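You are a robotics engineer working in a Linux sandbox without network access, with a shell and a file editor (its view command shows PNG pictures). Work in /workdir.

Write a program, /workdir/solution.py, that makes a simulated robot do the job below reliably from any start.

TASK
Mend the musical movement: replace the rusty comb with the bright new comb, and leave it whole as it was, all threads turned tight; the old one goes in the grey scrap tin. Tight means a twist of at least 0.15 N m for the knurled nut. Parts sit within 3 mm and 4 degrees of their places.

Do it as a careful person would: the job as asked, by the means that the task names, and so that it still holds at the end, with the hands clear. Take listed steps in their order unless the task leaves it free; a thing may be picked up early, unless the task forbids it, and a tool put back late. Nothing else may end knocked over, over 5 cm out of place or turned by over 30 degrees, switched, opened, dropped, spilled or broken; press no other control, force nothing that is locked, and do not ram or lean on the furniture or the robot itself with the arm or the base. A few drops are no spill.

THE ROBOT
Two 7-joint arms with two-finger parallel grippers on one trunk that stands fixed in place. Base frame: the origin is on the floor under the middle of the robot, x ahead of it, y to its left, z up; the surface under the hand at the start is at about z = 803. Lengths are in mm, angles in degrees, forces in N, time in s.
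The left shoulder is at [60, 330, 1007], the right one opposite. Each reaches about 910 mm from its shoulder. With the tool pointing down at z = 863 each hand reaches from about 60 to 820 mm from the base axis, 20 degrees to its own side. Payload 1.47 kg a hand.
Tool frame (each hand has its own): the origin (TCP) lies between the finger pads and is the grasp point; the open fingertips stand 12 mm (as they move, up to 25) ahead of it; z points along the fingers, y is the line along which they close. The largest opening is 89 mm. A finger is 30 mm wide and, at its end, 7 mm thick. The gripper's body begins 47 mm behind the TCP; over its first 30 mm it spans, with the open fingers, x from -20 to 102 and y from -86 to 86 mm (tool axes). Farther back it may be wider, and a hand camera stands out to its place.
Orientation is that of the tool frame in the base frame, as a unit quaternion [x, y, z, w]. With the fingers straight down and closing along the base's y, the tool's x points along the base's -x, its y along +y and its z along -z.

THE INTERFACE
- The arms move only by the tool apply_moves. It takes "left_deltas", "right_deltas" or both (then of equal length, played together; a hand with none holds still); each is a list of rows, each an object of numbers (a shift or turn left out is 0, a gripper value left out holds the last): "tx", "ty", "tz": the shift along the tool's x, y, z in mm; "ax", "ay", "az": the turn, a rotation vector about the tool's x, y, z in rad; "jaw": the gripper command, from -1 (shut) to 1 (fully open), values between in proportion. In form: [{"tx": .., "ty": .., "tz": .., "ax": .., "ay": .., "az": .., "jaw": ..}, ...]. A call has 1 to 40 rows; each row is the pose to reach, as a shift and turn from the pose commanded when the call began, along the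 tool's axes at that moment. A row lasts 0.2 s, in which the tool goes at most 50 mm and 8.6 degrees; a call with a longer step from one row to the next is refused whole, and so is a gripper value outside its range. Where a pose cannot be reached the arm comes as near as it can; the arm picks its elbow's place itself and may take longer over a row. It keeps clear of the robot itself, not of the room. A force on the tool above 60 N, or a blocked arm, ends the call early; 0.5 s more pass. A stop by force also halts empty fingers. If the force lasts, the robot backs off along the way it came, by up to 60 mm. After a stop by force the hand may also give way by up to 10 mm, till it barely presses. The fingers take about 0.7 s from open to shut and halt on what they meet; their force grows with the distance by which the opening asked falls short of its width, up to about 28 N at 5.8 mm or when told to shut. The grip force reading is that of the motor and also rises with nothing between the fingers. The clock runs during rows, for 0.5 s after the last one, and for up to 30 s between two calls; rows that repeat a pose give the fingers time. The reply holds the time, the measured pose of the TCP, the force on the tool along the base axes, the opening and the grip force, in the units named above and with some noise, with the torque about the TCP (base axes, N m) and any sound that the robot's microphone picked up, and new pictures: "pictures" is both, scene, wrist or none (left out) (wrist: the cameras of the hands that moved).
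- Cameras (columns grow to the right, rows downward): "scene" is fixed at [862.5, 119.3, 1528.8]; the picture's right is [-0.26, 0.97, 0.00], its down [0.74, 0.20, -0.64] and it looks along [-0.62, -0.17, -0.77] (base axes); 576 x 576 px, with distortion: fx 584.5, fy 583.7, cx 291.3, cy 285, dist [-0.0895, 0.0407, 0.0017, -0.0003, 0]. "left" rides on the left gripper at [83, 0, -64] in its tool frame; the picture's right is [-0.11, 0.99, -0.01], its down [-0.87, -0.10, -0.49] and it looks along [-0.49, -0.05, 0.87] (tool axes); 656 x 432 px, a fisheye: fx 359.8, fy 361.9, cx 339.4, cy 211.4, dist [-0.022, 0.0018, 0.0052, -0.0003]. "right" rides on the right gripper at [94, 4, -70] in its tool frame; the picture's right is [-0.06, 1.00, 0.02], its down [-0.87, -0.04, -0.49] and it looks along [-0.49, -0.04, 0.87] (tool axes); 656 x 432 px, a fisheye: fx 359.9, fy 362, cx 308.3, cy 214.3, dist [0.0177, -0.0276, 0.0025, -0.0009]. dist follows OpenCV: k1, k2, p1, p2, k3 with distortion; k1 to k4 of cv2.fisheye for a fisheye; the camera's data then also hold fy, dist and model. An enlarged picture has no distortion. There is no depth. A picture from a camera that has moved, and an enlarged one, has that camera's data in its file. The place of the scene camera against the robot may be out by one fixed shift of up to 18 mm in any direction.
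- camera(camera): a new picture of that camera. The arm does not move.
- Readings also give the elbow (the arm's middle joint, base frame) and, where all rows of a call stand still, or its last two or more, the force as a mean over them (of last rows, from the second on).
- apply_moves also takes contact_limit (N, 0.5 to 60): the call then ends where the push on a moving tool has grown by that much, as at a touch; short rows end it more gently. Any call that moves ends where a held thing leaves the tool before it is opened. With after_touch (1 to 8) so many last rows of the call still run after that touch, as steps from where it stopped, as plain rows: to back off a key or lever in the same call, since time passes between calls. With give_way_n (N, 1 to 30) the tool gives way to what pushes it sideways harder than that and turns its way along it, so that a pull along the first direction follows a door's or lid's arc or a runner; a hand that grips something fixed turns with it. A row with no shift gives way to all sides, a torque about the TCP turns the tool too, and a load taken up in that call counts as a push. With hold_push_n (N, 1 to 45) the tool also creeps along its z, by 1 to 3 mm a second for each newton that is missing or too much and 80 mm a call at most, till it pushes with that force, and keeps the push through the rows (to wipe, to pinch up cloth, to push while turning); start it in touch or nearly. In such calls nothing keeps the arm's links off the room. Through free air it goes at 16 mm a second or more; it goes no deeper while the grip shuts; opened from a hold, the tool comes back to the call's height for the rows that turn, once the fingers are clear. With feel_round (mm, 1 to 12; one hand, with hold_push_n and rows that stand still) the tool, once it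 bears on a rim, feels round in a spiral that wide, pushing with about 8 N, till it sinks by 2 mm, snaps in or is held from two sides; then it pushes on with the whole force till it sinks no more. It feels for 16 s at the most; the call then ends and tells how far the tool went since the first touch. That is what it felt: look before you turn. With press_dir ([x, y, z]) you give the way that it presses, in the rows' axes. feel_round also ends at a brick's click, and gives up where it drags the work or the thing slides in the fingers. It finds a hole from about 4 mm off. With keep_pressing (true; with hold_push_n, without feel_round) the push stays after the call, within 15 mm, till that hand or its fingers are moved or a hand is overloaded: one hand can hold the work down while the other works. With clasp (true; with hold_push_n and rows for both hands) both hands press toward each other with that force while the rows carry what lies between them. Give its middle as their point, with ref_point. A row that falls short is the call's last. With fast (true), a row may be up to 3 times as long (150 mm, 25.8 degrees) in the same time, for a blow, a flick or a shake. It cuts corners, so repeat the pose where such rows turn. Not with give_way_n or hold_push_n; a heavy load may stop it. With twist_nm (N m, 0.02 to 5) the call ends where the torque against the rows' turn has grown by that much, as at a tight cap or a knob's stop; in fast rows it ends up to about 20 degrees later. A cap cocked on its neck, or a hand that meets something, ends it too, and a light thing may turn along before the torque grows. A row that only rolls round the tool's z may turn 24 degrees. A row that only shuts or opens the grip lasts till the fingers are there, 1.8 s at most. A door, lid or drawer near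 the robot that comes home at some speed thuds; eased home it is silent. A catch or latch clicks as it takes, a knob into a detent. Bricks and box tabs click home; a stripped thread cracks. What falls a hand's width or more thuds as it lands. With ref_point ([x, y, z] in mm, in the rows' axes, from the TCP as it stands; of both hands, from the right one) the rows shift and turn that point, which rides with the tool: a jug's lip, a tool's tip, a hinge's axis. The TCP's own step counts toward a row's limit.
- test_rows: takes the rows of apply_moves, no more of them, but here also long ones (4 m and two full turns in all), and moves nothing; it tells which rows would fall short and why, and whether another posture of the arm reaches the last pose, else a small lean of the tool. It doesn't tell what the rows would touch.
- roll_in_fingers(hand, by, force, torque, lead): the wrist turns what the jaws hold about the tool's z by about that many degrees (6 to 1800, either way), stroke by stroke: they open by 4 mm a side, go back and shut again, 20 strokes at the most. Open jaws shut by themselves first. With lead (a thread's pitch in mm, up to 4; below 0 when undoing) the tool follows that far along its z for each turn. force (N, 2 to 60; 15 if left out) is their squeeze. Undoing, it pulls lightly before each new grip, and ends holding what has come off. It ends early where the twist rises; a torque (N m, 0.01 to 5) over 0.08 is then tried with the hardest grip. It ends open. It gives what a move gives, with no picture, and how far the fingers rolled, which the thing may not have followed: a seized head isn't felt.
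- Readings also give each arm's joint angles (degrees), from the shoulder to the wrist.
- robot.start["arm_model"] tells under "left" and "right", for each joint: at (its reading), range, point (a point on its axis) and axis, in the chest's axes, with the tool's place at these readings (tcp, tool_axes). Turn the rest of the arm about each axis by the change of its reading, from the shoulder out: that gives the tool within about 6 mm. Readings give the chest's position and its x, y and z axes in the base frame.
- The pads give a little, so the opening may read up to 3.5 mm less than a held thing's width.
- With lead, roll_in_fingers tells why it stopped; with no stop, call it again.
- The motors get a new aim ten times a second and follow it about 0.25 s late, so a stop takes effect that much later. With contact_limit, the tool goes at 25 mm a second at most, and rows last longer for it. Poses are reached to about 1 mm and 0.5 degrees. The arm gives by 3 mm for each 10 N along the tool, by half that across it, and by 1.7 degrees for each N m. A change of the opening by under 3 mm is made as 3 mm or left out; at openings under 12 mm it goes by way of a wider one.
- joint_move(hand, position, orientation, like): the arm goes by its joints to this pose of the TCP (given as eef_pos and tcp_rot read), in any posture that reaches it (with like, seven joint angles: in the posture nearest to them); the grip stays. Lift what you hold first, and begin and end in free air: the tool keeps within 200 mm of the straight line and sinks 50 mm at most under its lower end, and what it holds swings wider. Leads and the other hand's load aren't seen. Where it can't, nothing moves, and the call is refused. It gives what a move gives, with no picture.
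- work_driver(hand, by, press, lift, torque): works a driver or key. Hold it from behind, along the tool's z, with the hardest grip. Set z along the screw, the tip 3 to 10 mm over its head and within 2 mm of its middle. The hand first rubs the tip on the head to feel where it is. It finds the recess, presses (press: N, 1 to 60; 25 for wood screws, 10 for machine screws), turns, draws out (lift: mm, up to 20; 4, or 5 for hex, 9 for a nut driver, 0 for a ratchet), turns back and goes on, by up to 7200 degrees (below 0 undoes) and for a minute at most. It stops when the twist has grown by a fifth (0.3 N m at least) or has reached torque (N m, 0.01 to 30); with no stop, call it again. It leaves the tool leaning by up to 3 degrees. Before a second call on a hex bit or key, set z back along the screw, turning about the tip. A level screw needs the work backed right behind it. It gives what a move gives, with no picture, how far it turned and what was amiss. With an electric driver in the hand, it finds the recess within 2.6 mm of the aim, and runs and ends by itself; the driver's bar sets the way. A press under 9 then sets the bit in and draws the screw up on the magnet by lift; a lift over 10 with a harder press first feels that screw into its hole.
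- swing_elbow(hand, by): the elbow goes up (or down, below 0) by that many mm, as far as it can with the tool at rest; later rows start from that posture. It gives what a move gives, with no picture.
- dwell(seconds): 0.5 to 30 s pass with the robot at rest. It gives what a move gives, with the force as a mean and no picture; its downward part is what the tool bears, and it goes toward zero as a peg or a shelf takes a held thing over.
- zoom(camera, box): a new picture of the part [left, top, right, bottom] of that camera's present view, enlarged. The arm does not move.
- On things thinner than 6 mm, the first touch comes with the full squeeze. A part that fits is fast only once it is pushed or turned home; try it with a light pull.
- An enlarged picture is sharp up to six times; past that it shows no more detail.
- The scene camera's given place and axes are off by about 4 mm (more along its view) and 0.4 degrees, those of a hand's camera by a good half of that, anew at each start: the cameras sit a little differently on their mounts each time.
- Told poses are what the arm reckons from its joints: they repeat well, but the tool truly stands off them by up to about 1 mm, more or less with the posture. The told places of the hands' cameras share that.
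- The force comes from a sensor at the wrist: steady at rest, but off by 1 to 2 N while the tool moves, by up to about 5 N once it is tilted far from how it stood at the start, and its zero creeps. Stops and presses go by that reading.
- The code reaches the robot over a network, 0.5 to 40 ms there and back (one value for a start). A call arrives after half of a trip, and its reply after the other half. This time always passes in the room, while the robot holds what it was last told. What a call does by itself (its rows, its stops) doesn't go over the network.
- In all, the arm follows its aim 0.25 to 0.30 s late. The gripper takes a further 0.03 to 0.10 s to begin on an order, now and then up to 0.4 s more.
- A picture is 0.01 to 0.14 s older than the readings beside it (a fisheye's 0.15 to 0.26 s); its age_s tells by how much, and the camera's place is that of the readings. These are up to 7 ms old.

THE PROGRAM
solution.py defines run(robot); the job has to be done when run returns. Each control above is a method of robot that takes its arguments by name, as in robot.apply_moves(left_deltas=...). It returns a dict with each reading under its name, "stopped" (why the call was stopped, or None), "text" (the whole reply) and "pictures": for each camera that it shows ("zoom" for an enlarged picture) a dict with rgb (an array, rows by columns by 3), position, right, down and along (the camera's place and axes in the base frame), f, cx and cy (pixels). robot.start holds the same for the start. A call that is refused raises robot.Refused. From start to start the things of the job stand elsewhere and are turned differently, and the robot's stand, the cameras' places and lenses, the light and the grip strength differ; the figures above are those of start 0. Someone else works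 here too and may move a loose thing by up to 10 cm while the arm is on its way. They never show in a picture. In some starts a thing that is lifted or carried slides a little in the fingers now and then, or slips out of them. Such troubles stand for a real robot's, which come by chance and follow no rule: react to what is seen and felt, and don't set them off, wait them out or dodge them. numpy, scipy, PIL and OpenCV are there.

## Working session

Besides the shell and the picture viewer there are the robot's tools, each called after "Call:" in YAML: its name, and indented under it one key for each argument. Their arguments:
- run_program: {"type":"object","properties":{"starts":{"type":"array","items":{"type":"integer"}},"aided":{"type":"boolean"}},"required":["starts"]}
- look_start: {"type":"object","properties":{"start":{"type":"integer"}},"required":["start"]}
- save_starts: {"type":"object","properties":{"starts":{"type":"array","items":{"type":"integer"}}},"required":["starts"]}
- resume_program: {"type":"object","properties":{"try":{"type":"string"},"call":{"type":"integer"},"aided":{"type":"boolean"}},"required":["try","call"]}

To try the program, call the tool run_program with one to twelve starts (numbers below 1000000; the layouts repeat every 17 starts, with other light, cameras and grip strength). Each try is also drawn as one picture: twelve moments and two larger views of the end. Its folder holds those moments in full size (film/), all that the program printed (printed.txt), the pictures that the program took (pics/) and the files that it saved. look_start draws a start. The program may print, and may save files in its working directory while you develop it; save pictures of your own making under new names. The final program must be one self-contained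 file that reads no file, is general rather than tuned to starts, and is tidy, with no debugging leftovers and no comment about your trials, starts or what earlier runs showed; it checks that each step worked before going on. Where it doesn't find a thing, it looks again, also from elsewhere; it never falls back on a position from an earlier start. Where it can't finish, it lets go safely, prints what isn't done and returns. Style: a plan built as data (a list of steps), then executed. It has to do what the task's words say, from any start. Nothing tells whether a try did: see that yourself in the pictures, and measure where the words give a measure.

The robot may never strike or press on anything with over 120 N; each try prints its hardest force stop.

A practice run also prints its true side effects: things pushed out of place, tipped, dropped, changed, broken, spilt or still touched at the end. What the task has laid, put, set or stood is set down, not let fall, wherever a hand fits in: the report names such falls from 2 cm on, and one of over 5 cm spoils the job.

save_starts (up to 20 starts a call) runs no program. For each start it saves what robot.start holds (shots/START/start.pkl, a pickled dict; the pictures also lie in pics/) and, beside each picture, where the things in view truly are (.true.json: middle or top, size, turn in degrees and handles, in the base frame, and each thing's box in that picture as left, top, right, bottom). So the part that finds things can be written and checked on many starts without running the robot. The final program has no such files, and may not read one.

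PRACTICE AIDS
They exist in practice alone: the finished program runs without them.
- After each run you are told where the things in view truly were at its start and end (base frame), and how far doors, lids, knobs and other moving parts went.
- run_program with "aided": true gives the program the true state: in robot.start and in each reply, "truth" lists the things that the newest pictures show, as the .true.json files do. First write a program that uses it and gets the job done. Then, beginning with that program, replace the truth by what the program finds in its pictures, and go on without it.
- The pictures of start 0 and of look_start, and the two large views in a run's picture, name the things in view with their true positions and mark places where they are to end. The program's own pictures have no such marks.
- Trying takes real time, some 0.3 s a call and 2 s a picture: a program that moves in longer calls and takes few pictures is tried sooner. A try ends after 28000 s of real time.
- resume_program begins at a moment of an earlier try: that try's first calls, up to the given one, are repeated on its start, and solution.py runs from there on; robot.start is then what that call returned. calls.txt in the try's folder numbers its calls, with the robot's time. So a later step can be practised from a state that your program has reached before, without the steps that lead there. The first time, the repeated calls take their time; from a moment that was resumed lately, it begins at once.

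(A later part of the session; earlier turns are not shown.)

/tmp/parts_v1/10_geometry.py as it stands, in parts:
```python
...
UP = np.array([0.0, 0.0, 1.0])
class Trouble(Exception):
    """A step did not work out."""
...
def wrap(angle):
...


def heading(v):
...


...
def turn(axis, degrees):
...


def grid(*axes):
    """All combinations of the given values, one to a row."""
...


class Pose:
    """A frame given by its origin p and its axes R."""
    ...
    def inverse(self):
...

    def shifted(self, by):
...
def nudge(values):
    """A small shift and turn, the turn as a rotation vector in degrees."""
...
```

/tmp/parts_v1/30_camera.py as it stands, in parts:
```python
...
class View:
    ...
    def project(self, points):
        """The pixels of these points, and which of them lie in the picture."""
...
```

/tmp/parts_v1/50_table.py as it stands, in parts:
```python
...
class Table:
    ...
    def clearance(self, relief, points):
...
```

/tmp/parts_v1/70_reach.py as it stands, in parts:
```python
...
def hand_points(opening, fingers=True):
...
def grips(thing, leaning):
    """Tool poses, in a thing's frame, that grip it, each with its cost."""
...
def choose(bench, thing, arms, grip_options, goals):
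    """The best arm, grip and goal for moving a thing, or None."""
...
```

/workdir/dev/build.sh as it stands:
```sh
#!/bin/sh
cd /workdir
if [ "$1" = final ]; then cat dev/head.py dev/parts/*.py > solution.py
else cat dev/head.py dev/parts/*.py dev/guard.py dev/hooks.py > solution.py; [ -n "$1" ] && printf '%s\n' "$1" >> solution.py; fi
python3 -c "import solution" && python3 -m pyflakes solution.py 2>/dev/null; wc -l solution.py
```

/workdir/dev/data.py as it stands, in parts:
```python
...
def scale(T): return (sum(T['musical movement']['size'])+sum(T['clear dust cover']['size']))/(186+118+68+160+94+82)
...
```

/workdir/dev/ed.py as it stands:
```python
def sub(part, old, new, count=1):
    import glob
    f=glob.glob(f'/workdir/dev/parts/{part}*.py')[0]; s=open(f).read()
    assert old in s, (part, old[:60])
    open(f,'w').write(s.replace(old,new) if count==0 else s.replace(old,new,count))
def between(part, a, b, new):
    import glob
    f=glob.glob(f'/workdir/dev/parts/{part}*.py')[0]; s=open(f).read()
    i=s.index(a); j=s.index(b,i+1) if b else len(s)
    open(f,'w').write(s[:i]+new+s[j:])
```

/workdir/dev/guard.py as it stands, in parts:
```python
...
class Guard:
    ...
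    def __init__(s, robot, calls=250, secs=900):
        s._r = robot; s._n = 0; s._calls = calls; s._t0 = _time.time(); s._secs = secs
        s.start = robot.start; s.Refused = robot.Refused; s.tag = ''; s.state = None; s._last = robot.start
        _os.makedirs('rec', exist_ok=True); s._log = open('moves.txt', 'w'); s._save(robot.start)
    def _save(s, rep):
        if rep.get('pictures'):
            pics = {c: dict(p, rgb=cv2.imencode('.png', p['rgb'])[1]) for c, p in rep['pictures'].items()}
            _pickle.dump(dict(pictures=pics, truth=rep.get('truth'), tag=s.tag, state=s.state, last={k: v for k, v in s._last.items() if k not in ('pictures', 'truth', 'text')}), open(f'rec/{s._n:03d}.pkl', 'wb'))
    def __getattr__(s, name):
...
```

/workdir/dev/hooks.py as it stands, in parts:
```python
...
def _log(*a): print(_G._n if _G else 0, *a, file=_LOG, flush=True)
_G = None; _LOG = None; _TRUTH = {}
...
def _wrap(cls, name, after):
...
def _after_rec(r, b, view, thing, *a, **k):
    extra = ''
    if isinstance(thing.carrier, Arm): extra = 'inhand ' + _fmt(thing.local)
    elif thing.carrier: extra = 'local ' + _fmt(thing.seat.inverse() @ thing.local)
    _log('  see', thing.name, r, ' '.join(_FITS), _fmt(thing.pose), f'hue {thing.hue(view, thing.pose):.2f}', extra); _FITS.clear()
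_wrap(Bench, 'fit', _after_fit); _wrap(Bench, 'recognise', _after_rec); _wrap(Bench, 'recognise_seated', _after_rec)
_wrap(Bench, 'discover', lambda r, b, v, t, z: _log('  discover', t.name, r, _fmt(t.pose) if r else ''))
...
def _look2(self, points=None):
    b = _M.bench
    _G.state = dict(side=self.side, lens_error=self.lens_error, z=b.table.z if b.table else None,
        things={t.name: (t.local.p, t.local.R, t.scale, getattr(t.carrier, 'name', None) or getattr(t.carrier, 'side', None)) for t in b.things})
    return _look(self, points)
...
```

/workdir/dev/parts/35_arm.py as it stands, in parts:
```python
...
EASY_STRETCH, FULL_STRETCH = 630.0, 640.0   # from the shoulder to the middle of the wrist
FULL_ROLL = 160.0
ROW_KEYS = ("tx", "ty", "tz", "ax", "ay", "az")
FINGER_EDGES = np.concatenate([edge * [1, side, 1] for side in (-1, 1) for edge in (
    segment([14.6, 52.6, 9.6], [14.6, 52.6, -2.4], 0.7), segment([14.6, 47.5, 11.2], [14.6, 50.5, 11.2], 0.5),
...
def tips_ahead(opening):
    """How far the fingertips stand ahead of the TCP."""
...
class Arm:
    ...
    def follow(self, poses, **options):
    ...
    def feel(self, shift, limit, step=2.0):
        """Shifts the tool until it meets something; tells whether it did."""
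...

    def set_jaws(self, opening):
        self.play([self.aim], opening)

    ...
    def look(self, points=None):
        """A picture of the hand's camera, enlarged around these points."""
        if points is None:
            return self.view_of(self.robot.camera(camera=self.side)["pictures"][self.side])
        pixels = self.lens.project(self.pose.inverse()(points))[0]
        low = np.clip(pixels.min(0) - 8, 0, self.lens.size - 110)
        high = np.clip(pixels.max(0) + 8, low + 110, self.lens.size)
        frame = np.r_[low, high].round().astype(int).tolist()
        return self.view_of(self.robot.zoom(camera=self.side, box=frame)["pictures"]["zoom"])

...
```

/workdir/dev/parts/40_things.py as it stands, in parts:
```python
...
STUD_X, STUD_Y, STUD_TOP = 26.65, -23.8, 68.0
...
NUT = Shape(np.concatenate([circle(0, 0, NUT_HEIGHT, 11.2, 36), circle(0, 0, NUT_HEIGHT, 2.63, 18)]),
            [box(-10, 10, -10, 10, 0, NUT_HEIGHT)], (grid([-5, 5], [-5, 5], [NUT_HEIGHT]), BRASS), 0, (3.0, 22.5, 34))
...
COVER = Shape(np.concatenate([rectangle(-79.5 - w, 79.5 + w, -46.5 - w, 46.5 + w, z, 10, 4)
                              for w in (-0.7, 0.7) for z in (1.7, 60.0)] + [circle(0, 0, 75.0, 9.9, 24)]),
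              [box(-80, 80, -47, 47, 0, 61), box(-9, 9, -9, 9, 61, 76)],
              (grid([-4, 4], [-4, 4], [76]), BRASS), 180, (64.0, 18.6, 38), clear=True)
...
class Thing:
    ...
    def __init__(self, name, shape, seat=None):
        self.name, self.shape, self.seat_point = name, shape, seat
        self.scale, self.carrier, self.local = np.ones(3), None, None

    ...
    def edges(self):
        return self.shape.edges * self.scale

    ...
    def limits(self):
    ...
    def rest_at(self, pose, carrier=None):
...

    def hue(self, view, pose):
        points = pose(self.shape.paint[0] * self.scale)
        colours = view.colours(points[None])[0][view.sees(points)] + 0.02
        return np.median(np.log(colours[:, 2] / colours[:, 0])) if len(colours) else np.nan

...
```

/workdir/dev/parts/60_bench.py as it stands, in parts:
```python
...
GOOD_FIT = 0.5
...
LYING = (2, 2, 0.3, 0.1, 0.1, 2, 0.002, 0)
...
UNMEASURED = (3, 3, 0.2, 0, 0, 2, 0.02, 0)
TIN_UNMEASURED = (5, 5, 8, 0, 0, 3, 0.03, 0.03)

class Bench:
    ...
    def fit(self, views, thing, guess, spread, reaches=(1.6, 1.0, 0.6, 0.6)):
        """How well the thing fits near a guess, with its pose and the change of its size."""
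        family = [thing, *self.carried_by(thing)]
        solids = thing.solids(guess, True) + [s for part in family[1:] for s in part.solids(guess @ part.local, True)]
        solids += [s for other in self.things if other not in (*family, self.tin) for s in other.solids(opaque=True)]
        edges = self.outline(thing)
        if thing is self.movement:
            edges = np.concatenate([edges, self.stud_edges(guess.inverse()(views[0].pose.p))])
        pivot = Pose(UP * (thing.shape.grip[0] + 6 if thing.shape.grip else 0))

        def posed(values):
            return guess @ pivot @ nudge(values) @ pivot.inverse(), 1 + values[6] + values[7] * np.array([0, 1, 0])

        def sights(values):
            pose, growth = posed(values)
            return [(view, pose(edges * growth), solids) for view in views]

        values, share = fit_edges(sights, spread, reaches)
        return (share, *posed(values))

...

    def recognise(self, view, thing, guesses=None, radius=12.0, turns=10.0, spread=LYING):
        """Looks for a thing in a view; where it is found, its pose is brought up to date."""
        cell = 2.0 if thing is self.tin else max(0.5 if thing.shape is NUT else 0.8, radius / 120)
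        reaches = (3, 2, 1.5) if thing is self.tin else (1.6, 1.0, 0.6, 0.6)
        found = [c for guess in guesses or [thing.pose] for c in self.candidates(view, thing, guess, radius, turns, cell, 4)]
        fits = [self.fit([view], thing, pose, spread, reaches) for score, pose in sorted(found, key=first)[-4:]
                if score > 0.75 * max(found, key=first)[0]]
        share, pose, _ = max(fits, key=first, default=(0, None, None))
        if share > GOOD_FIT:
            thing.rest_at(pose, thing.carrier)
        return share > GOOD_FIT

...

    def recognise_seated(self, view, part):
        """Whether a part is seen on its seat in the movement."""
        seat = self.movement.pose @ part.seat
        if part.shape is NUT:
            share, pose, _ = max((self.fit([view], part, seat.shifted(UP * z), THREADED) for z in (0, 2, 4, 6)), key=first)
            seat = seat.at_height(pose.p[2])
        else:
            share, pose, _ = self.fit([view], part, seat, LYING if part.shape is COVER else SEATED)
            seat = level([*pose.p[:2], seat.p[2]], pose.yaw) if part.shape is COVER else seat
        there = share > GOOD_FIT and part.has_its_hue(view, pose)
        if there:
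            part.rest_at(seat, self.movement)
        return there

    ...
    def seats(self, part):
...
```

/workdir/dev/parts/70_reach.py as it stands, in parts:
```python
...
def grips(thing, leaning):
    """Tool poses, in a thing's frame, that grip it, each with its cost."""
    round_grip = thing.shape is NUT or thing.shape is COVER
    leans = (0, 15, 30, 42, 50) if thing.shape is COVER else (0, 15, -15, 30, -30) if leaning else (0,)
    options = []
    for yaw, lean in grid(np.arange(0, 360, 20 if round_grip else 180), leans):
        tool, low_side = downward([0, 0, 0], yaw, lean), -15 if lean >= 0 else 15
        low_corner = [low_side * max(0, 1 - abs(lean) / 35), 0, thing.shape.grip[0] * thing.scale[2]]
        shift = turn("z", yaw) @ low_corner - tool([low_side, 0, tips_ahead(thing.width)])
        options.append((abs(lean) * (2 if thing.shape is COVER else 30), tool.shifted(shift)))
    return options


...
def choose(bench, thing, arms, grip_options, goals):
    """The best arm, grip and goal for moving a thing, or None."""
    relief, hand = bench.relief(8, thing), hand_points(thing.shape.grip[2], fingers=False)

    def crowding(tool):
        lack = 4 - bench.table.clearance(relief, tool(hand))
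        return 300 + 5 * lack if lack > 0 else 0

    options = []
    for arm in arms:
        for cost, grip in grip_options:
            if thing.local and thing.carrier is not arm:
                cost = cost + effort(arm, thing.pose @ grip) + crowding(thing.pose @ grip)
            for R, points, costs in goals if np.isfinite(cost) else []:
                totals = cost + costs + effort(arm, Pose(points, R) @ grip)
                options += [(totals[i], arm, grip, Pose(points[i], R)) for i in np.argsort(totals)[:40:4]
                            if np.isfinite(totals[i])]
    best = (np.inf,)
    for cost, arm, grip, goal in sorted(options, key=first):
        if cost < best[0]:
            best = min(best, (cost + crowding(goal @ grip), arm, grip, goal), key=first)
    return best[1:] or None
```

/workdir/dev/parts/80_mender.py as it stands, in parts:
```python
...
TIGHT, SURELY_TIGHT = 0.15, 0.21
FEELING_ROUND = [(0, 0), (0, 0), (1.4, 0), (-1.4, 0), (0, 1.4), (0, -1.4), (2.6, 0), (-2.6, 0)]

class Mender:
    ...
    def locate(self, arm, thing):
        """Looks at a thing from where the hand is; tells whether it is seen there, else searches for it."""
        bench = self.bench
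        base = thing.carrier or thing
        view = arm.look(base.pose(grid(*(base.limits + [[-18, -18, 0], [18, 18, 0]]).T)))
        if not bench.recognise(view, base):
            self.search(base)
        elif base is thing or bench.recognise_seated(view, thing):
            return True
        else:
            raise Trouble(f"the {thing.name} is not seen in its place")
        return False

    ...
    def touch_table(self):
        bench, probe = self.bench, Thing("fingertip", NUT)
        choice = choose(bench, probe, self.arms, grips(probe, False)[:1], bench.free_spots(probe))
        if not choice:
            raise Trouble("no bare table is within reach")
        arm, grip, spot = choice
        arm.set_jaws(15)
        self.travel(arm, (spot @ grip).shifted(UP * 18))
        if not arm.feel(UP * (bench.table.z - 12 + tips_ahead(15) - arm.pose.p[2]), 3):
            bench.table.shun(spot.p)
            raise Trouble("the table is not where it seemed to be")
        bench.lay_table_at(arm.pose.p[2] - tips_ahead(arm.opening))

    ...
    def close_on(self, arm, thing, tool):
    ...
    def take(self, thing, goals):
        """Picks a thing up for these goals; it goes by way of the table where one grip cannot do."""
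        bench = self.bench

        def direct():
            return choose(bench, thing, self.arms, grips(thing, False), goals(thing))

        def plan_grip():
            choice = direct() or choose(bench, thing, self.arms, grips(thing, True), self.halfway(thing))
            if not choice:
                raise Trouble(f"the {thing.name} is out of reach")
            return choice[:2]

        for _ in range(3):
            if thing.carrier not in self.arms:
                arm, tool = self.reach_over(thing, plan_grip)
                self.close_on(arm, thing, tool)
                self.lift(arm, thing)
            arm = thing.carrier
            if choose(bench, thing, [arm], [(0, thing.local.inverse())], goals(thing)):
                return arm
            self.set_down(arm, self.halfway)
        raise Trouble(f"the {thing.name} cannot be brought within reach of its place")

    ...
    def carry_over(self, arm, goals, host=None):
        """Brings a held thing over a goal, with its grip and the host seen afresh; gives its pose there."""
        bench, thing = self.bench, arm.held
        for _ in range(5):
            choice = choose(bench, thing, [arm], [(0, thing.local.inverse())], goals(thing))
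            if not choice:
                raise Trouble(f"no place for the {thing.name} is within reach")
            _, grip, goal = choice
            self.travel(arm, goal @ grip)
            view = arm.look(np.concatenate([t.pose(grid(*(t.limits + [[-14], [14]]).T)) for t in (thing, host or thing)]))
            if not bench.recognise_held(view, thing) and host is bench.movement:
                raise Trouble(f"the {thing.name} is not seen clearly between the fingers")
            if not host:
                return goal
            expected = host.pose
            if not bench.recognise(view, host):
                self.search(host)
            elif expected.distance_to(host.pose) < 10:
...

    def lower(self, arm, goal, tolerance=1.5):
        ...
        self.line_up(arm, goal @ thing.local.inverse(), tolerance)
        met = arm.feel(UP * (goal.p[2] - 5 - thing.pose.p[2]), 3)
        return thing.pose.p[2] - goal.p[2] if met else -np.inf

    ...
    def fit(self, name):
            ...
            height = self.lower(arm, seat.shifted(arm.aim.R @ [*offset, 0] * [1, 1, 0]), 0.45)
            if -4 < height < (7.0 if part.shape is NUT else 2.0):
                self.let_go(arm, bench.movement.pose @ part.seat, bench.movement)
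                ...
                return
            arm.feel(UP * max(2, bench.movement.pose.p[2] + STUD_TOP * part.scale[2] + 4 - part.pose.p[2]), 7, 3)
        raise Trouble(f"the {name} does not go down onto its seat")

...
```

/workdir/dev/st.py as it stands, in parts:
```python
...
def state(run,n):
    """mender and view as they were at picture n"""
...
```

```bash
cd /workdir/dev; python3 - <<'E'
from ed import *
sub('35','''    def set_jaws''','''    def bear_on(self, depth, limit=3):
        """Goes down until it meets something and rests lightly on that; tells whether it did."""
        met = self.feel(-UP * depth, limit)
        if met:
            self.follow([self.aim.shifted(-UP * 2)] * 2)
        return met

    def set_jaws''')
sub('35','''        low = np.clip(pixels.min(0) - 8, 0, self.lens.size - 110)
        high = np.clip(pixels.max(0) + 8, low + 110, self.lens.size)
''','''        middle = np.clip(self.lens.project(self.pose.inverse()(points.mean(0)))[0], WIDEST_ZOOM, self.lens.size - WIDEST_ZOOM)
        low = np.clip(pixels.min(0) - 8, middle - WIDEST_ZOOM, middle + WIDEST_ZOOM - 110)
        high = np.clip(pixels.max(0) + 8, low + 110, middle + WIDEST_ZOOM)
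''')
sub('35','FULL_ROLL = 160.0\n','FULL_ROLL = 160.0\nWIDEST_ZOOM = 216                           # pixels to each side\n')
sub('40','''        self.scale, self.carrier, self.local = np.ones(3), None, None''','''        self.scale, self.seeming_scale, self.carrier, self.local = np.ones(3), 1.0, None, None''')
sub('40','return self.shape.edges * self.scale','return self.shape.edges * self.scale * self.seeming_scale')
between('60','LYING = ','TIN_UNMEASURED','''LYING = (2, 2, 0, 0, 0, 2, 0.003, 0)
SEATED = (0.3, 0.3, 0.3, 0.1, 0.1, 0.3, 0.002, 0)
THREADED = (0.2, 0.2, 2, 0.1, 0.1, 0, 0, 0)
FAST_IN_HAND, SLID_IN_HAND = (2, 0.6, 0, 0, 0, 1, 0, 0), (2, 0.6, 1.5, 0, 3, 1, 0, 0)
UNMEASURED = (3, 3, 0, 0, 0, 2, 0.02, 0)
''')
sub('60','''        pivot = Pose(UP * (thing.shape.grip[0] + 6 if thing.shape.grip else 0))
''','''        pivot = Pose()
        if isinstance(thing.carrier, Arm):
            pivot = Pose(UP * (thing.shape.grip[0] + 6), guess.R.T @ thing.carrier.pose.R)
''')
between('60','''        share, pose, _ = max(fits, key=first, default=(0, None, None))''','    def recognise_seated','''        return max(fits, key=first, default=(0, None))[:2]

    def recognise(self, view, thing, guesses=None, radius=12.0, turns=10.0):
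        """Looks for a thing in a view; where it is found, its pose is brought up to date."""
        share, pose = self.best_fit(view, thing, guesses or [thing.pose], radius, turns, LYING)
        if share > GOOD_FIT:
            thing.rest_at(pose, thing.carrier)
        return share > GOOD_FIT

    def gauge(self, view, thing):
        """Takes the pose and the seeming size of a thing just gripped, while its height is still known."""
        share, pose, growth = self.fit([view], thing, thing.pose, UNMEASURED, (2.5, 1.6, 1.0, 0.6, 0.6))
        if share > GOOD_FIT:
            thing.rest_at(pose, thing.carrier)
            thing.seeming_scale *= growth[0]

    def recognise_held(self, view, thing):
        """Finds how a thing sits in the fingers, where it may have slid and swung."""
        fast = self.best_fit(view, thing, [thing.pose], 6, 3, FAST_IN_HAND)
        slid = self.best_fit(view, thing, [thing.pose], 6, 3, SLID_IN_HAND)
        if max(fast[0], slid[0]) < GOOD_FIT + 0.15:
            hinge = thing.carrier.pose @ Pose([0, 0, 18])
            swung = [hinge @ nudge([0, 0, sunk, 0, angle, 0]) @ hinge.inverse() @ thing.pose
                     for sunk, angle in grid([0, 4], range(-36, 37, 6))]
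            slid = max(slid, self.best_fit(view, thing, swung, 14, 6, SLID_IN_HAND), key=first)
        share, pose = slid if slid[0] > fast[0] + 0.05 else fast
        if share > GOOD_FIT:
            thing.rest_at(pose, thing.carrier)
        return share > GOOD_FIT

''')
sub('60','''    def recognise(self, view, thing, guesses=None, radius=12.0, turns=10.0, spread=LYING):
        """Looks for a thing in a view; where it is found, its pose is brought up to date."""
''','''    def best_fit(self, view, thing, guesses, radius, turns, spread):
        """The share of edges that fit, and the pose, where a thing fits best around some guesses."""
''')
sub('60','for guess in guesses or [thing.pose] for c in','for guess in guesses for c in')
between('70','''    relief, hand = bench.relief(8, thing)''','    options = []\n    for arm','''    table, opening = bench.table, thing.shape.grip[2]
    parts = [(bench.relief(8, thing), hand_points(opening, fingers=False), 4),
             (bench.relief(2, thing), hand_points(opening), -1)]

    def crowding(pose, grip):
        """The cost of the hand's coming too close to other things; of the fingers', on the table alone."""
        lack = max(gap - table.clearance(relief, (pose @ grip)(points))
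                   for relief, points, gap in parts[:1 + (pose.p[2] < table.z + 1)])
        return 300 + 5 * lack if lack > 0 else 0

''')
sub('70','crowding(thing.pose @ grip)','crowding(thing.pose, grip)')
sub('70','crowding(goal @ grip)','crowding(goal, grip)')
sub('80','arm.feel(UP * (bench.table.z - 12 + tips_ahead(15) - arm.pose.p[2]), 3)','arm.bear_on(arm.pose.p[2] - tips_ahead(15) - bench.table.z + 12)')
sub('80','''        view = arm.look(base.pose(grid(*(base.limits + [[-18, -18, 0], [18, 18, 0]]).T)))
''','''        view = arm.look(base.surroundings(18))
''')
sub('40','''    def hue(self''','''    def surroundings(self, margin):
        return self.pose(grid(*(self.limits + np.outer([-margin, margin], [1, 1, 0])).T))

    def hue(self''')
between('80','''            view = arm.look(np.concatenate([t.pose''','''                raise Trouble(f"the {thing.name} is not seen clearly''','''            if not bench.recognise_held(arm.look(thing.surroundings(14)), thing) and host is bench.movement:
''')
sub('80','if not bench.recognise(view, host):','if not bench.recognise(arm.look(host.surroundings(14)), host):')
sub('80','''                self.close_on(arm, thing, tool)
                self.lift''','''                self.close_on(arm, thing, tool)
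                bench.gauge(arm.look(thing.surroundings(14)), thing)
                self.lift''')
sub('80','met = arm.feel(UP * (goal.p[2] - 5 - thing.pose.p[2]), 3)','met = arm.bear_on(thing.pose.p[2] - goal.p[2] + 5)')
sub('80','''            if -4 < height < (7.0 if part.shape is NUT else 2.0):''','''            if -4 < height < {NUT: 7.0, COVER: 2.5}.get(part.shape, 4.0):''')
sub('80','FEELING_ROUND = [(0, 0), (0, 0), (1.4, 0), (-1.4, 0), (0, 1.4), (0, -1.4), (2.6, 0), (-2.6, 0)]','FEELING_ROUND = [(0, 0), (1, 0), (-1, 0), (0, 1.2), (0, -1.2), (2.2, 0), (-2.2, 0), (1.5, 1.5), (-1.5, -1.5), (1.5, -1.5), (-1.5, 1.5)]')
sub('80','''            arm.feel(UP * max(2, bench.movement.pose.p[2] + STUD_TOP * part.scale[2] + 4 - part.pose.p[2]), 7, 3)''','''            arm.feel(UP * max(4, bench.movement.pose.p[2] + STUD_TOP * part.scale[2] + 6 - part.pose.p[2]), 12, 3)''')
E
python3 - <<'E'
s=open('/workdir/dev/hooks.py').read()
s=s.replace("_wrap(Bench, 'recognise_seated', _after_rec)","_wrap(Bench, 'recognise_seated', _after_rec); _wrap(Bench, 'recognise_held', _after_rec); _wrap(Bench, 'gauge', lambda r, b, v, t: _after_rec(f'gauge {t.seeming_scale:.3f}', b, v, t))")
s=s.replace("""    _log('  see', thing.name,""","""    ts = [t for t in _G.truth or [] if thing.name.split()[-1] in t['name'] and 'foot_top_z' in t and 'walnut' not in t['name']]
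    if ts:
        c = thing.pose(thing.limits.mean(0) * [1, 1, 0]); t = min(ts, key=lambda t: np.linalg.norm(np.r_[t['centre'][:2], t['foot_top_z'][0]] - c))
        e = c - np.r_[t['centre'][:2], t['foot_top_z'][0]]; e = e @ turn('z', heading(view.pose.p - c) if np.linalg.norm((view.pose.p - c)[:2]) > 30 and False else heading(-view.pose.R[:, 1] * 0 + _G.toolx))
        extra += f" ERR {e[0]:.1f} {e[1]:.1f} {e[2]:.1f} y{wrap(thing.pose.yaw - t['yaw']):.0f} T{t['tilt']}"
    _log('  see', thing.name,""")
s=s.replace("    b = _M.bench\n","    b = _M.bench; _G.toolx = self.pose.R[:, 0]\n")
open('/workdir/dev/hooks.py','w').write(s)
s=open('/workdir/dev/guard.py').read()
s=s.replace("s.state = None;","s.state = None; s.truth = None; s.toolx = None;").replace("        if rep.get('pictures'):\n","        if rep.get('pictures'):\n            s.truth = rep.get('truth')\n")
open('/workdir/dev/guard.py','w').write(s)
E
./build.sh 'CALLS, SECS = 900, 2400'; python3 - <<'E'
from st import *
import time
for run,n in (('017_start127',216),('017_start123',438),('017_start121',273)):
    m,a,v=state(run,n); b=m.bench; t=time.time(); print(b.recognise_held(v,a.held),a.held.local.p,b.recognise(v,b.movement),b.gauge(v,a.held),time.time()-t)
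m,a,v=state('017_start124',275); b=m.bench; n=b.parts['second nut']; c=choose(b,n,m.arms,grips(n,False),b.seats(n)); print(c[0].side,(n.pose@c[1]).yaw,a.pose.yaw)
E
```

```text
1451 solution.py
True [ 0.8  -0.49 27.45] True None 0.4663679599761963
True [-23.35  -2.08  92.73] True None 1.5401825904846191
True [ 1.31  0.28 26.02] True None 0.7166035175323486
left -114.4144470508657 -34.551360350116795
```

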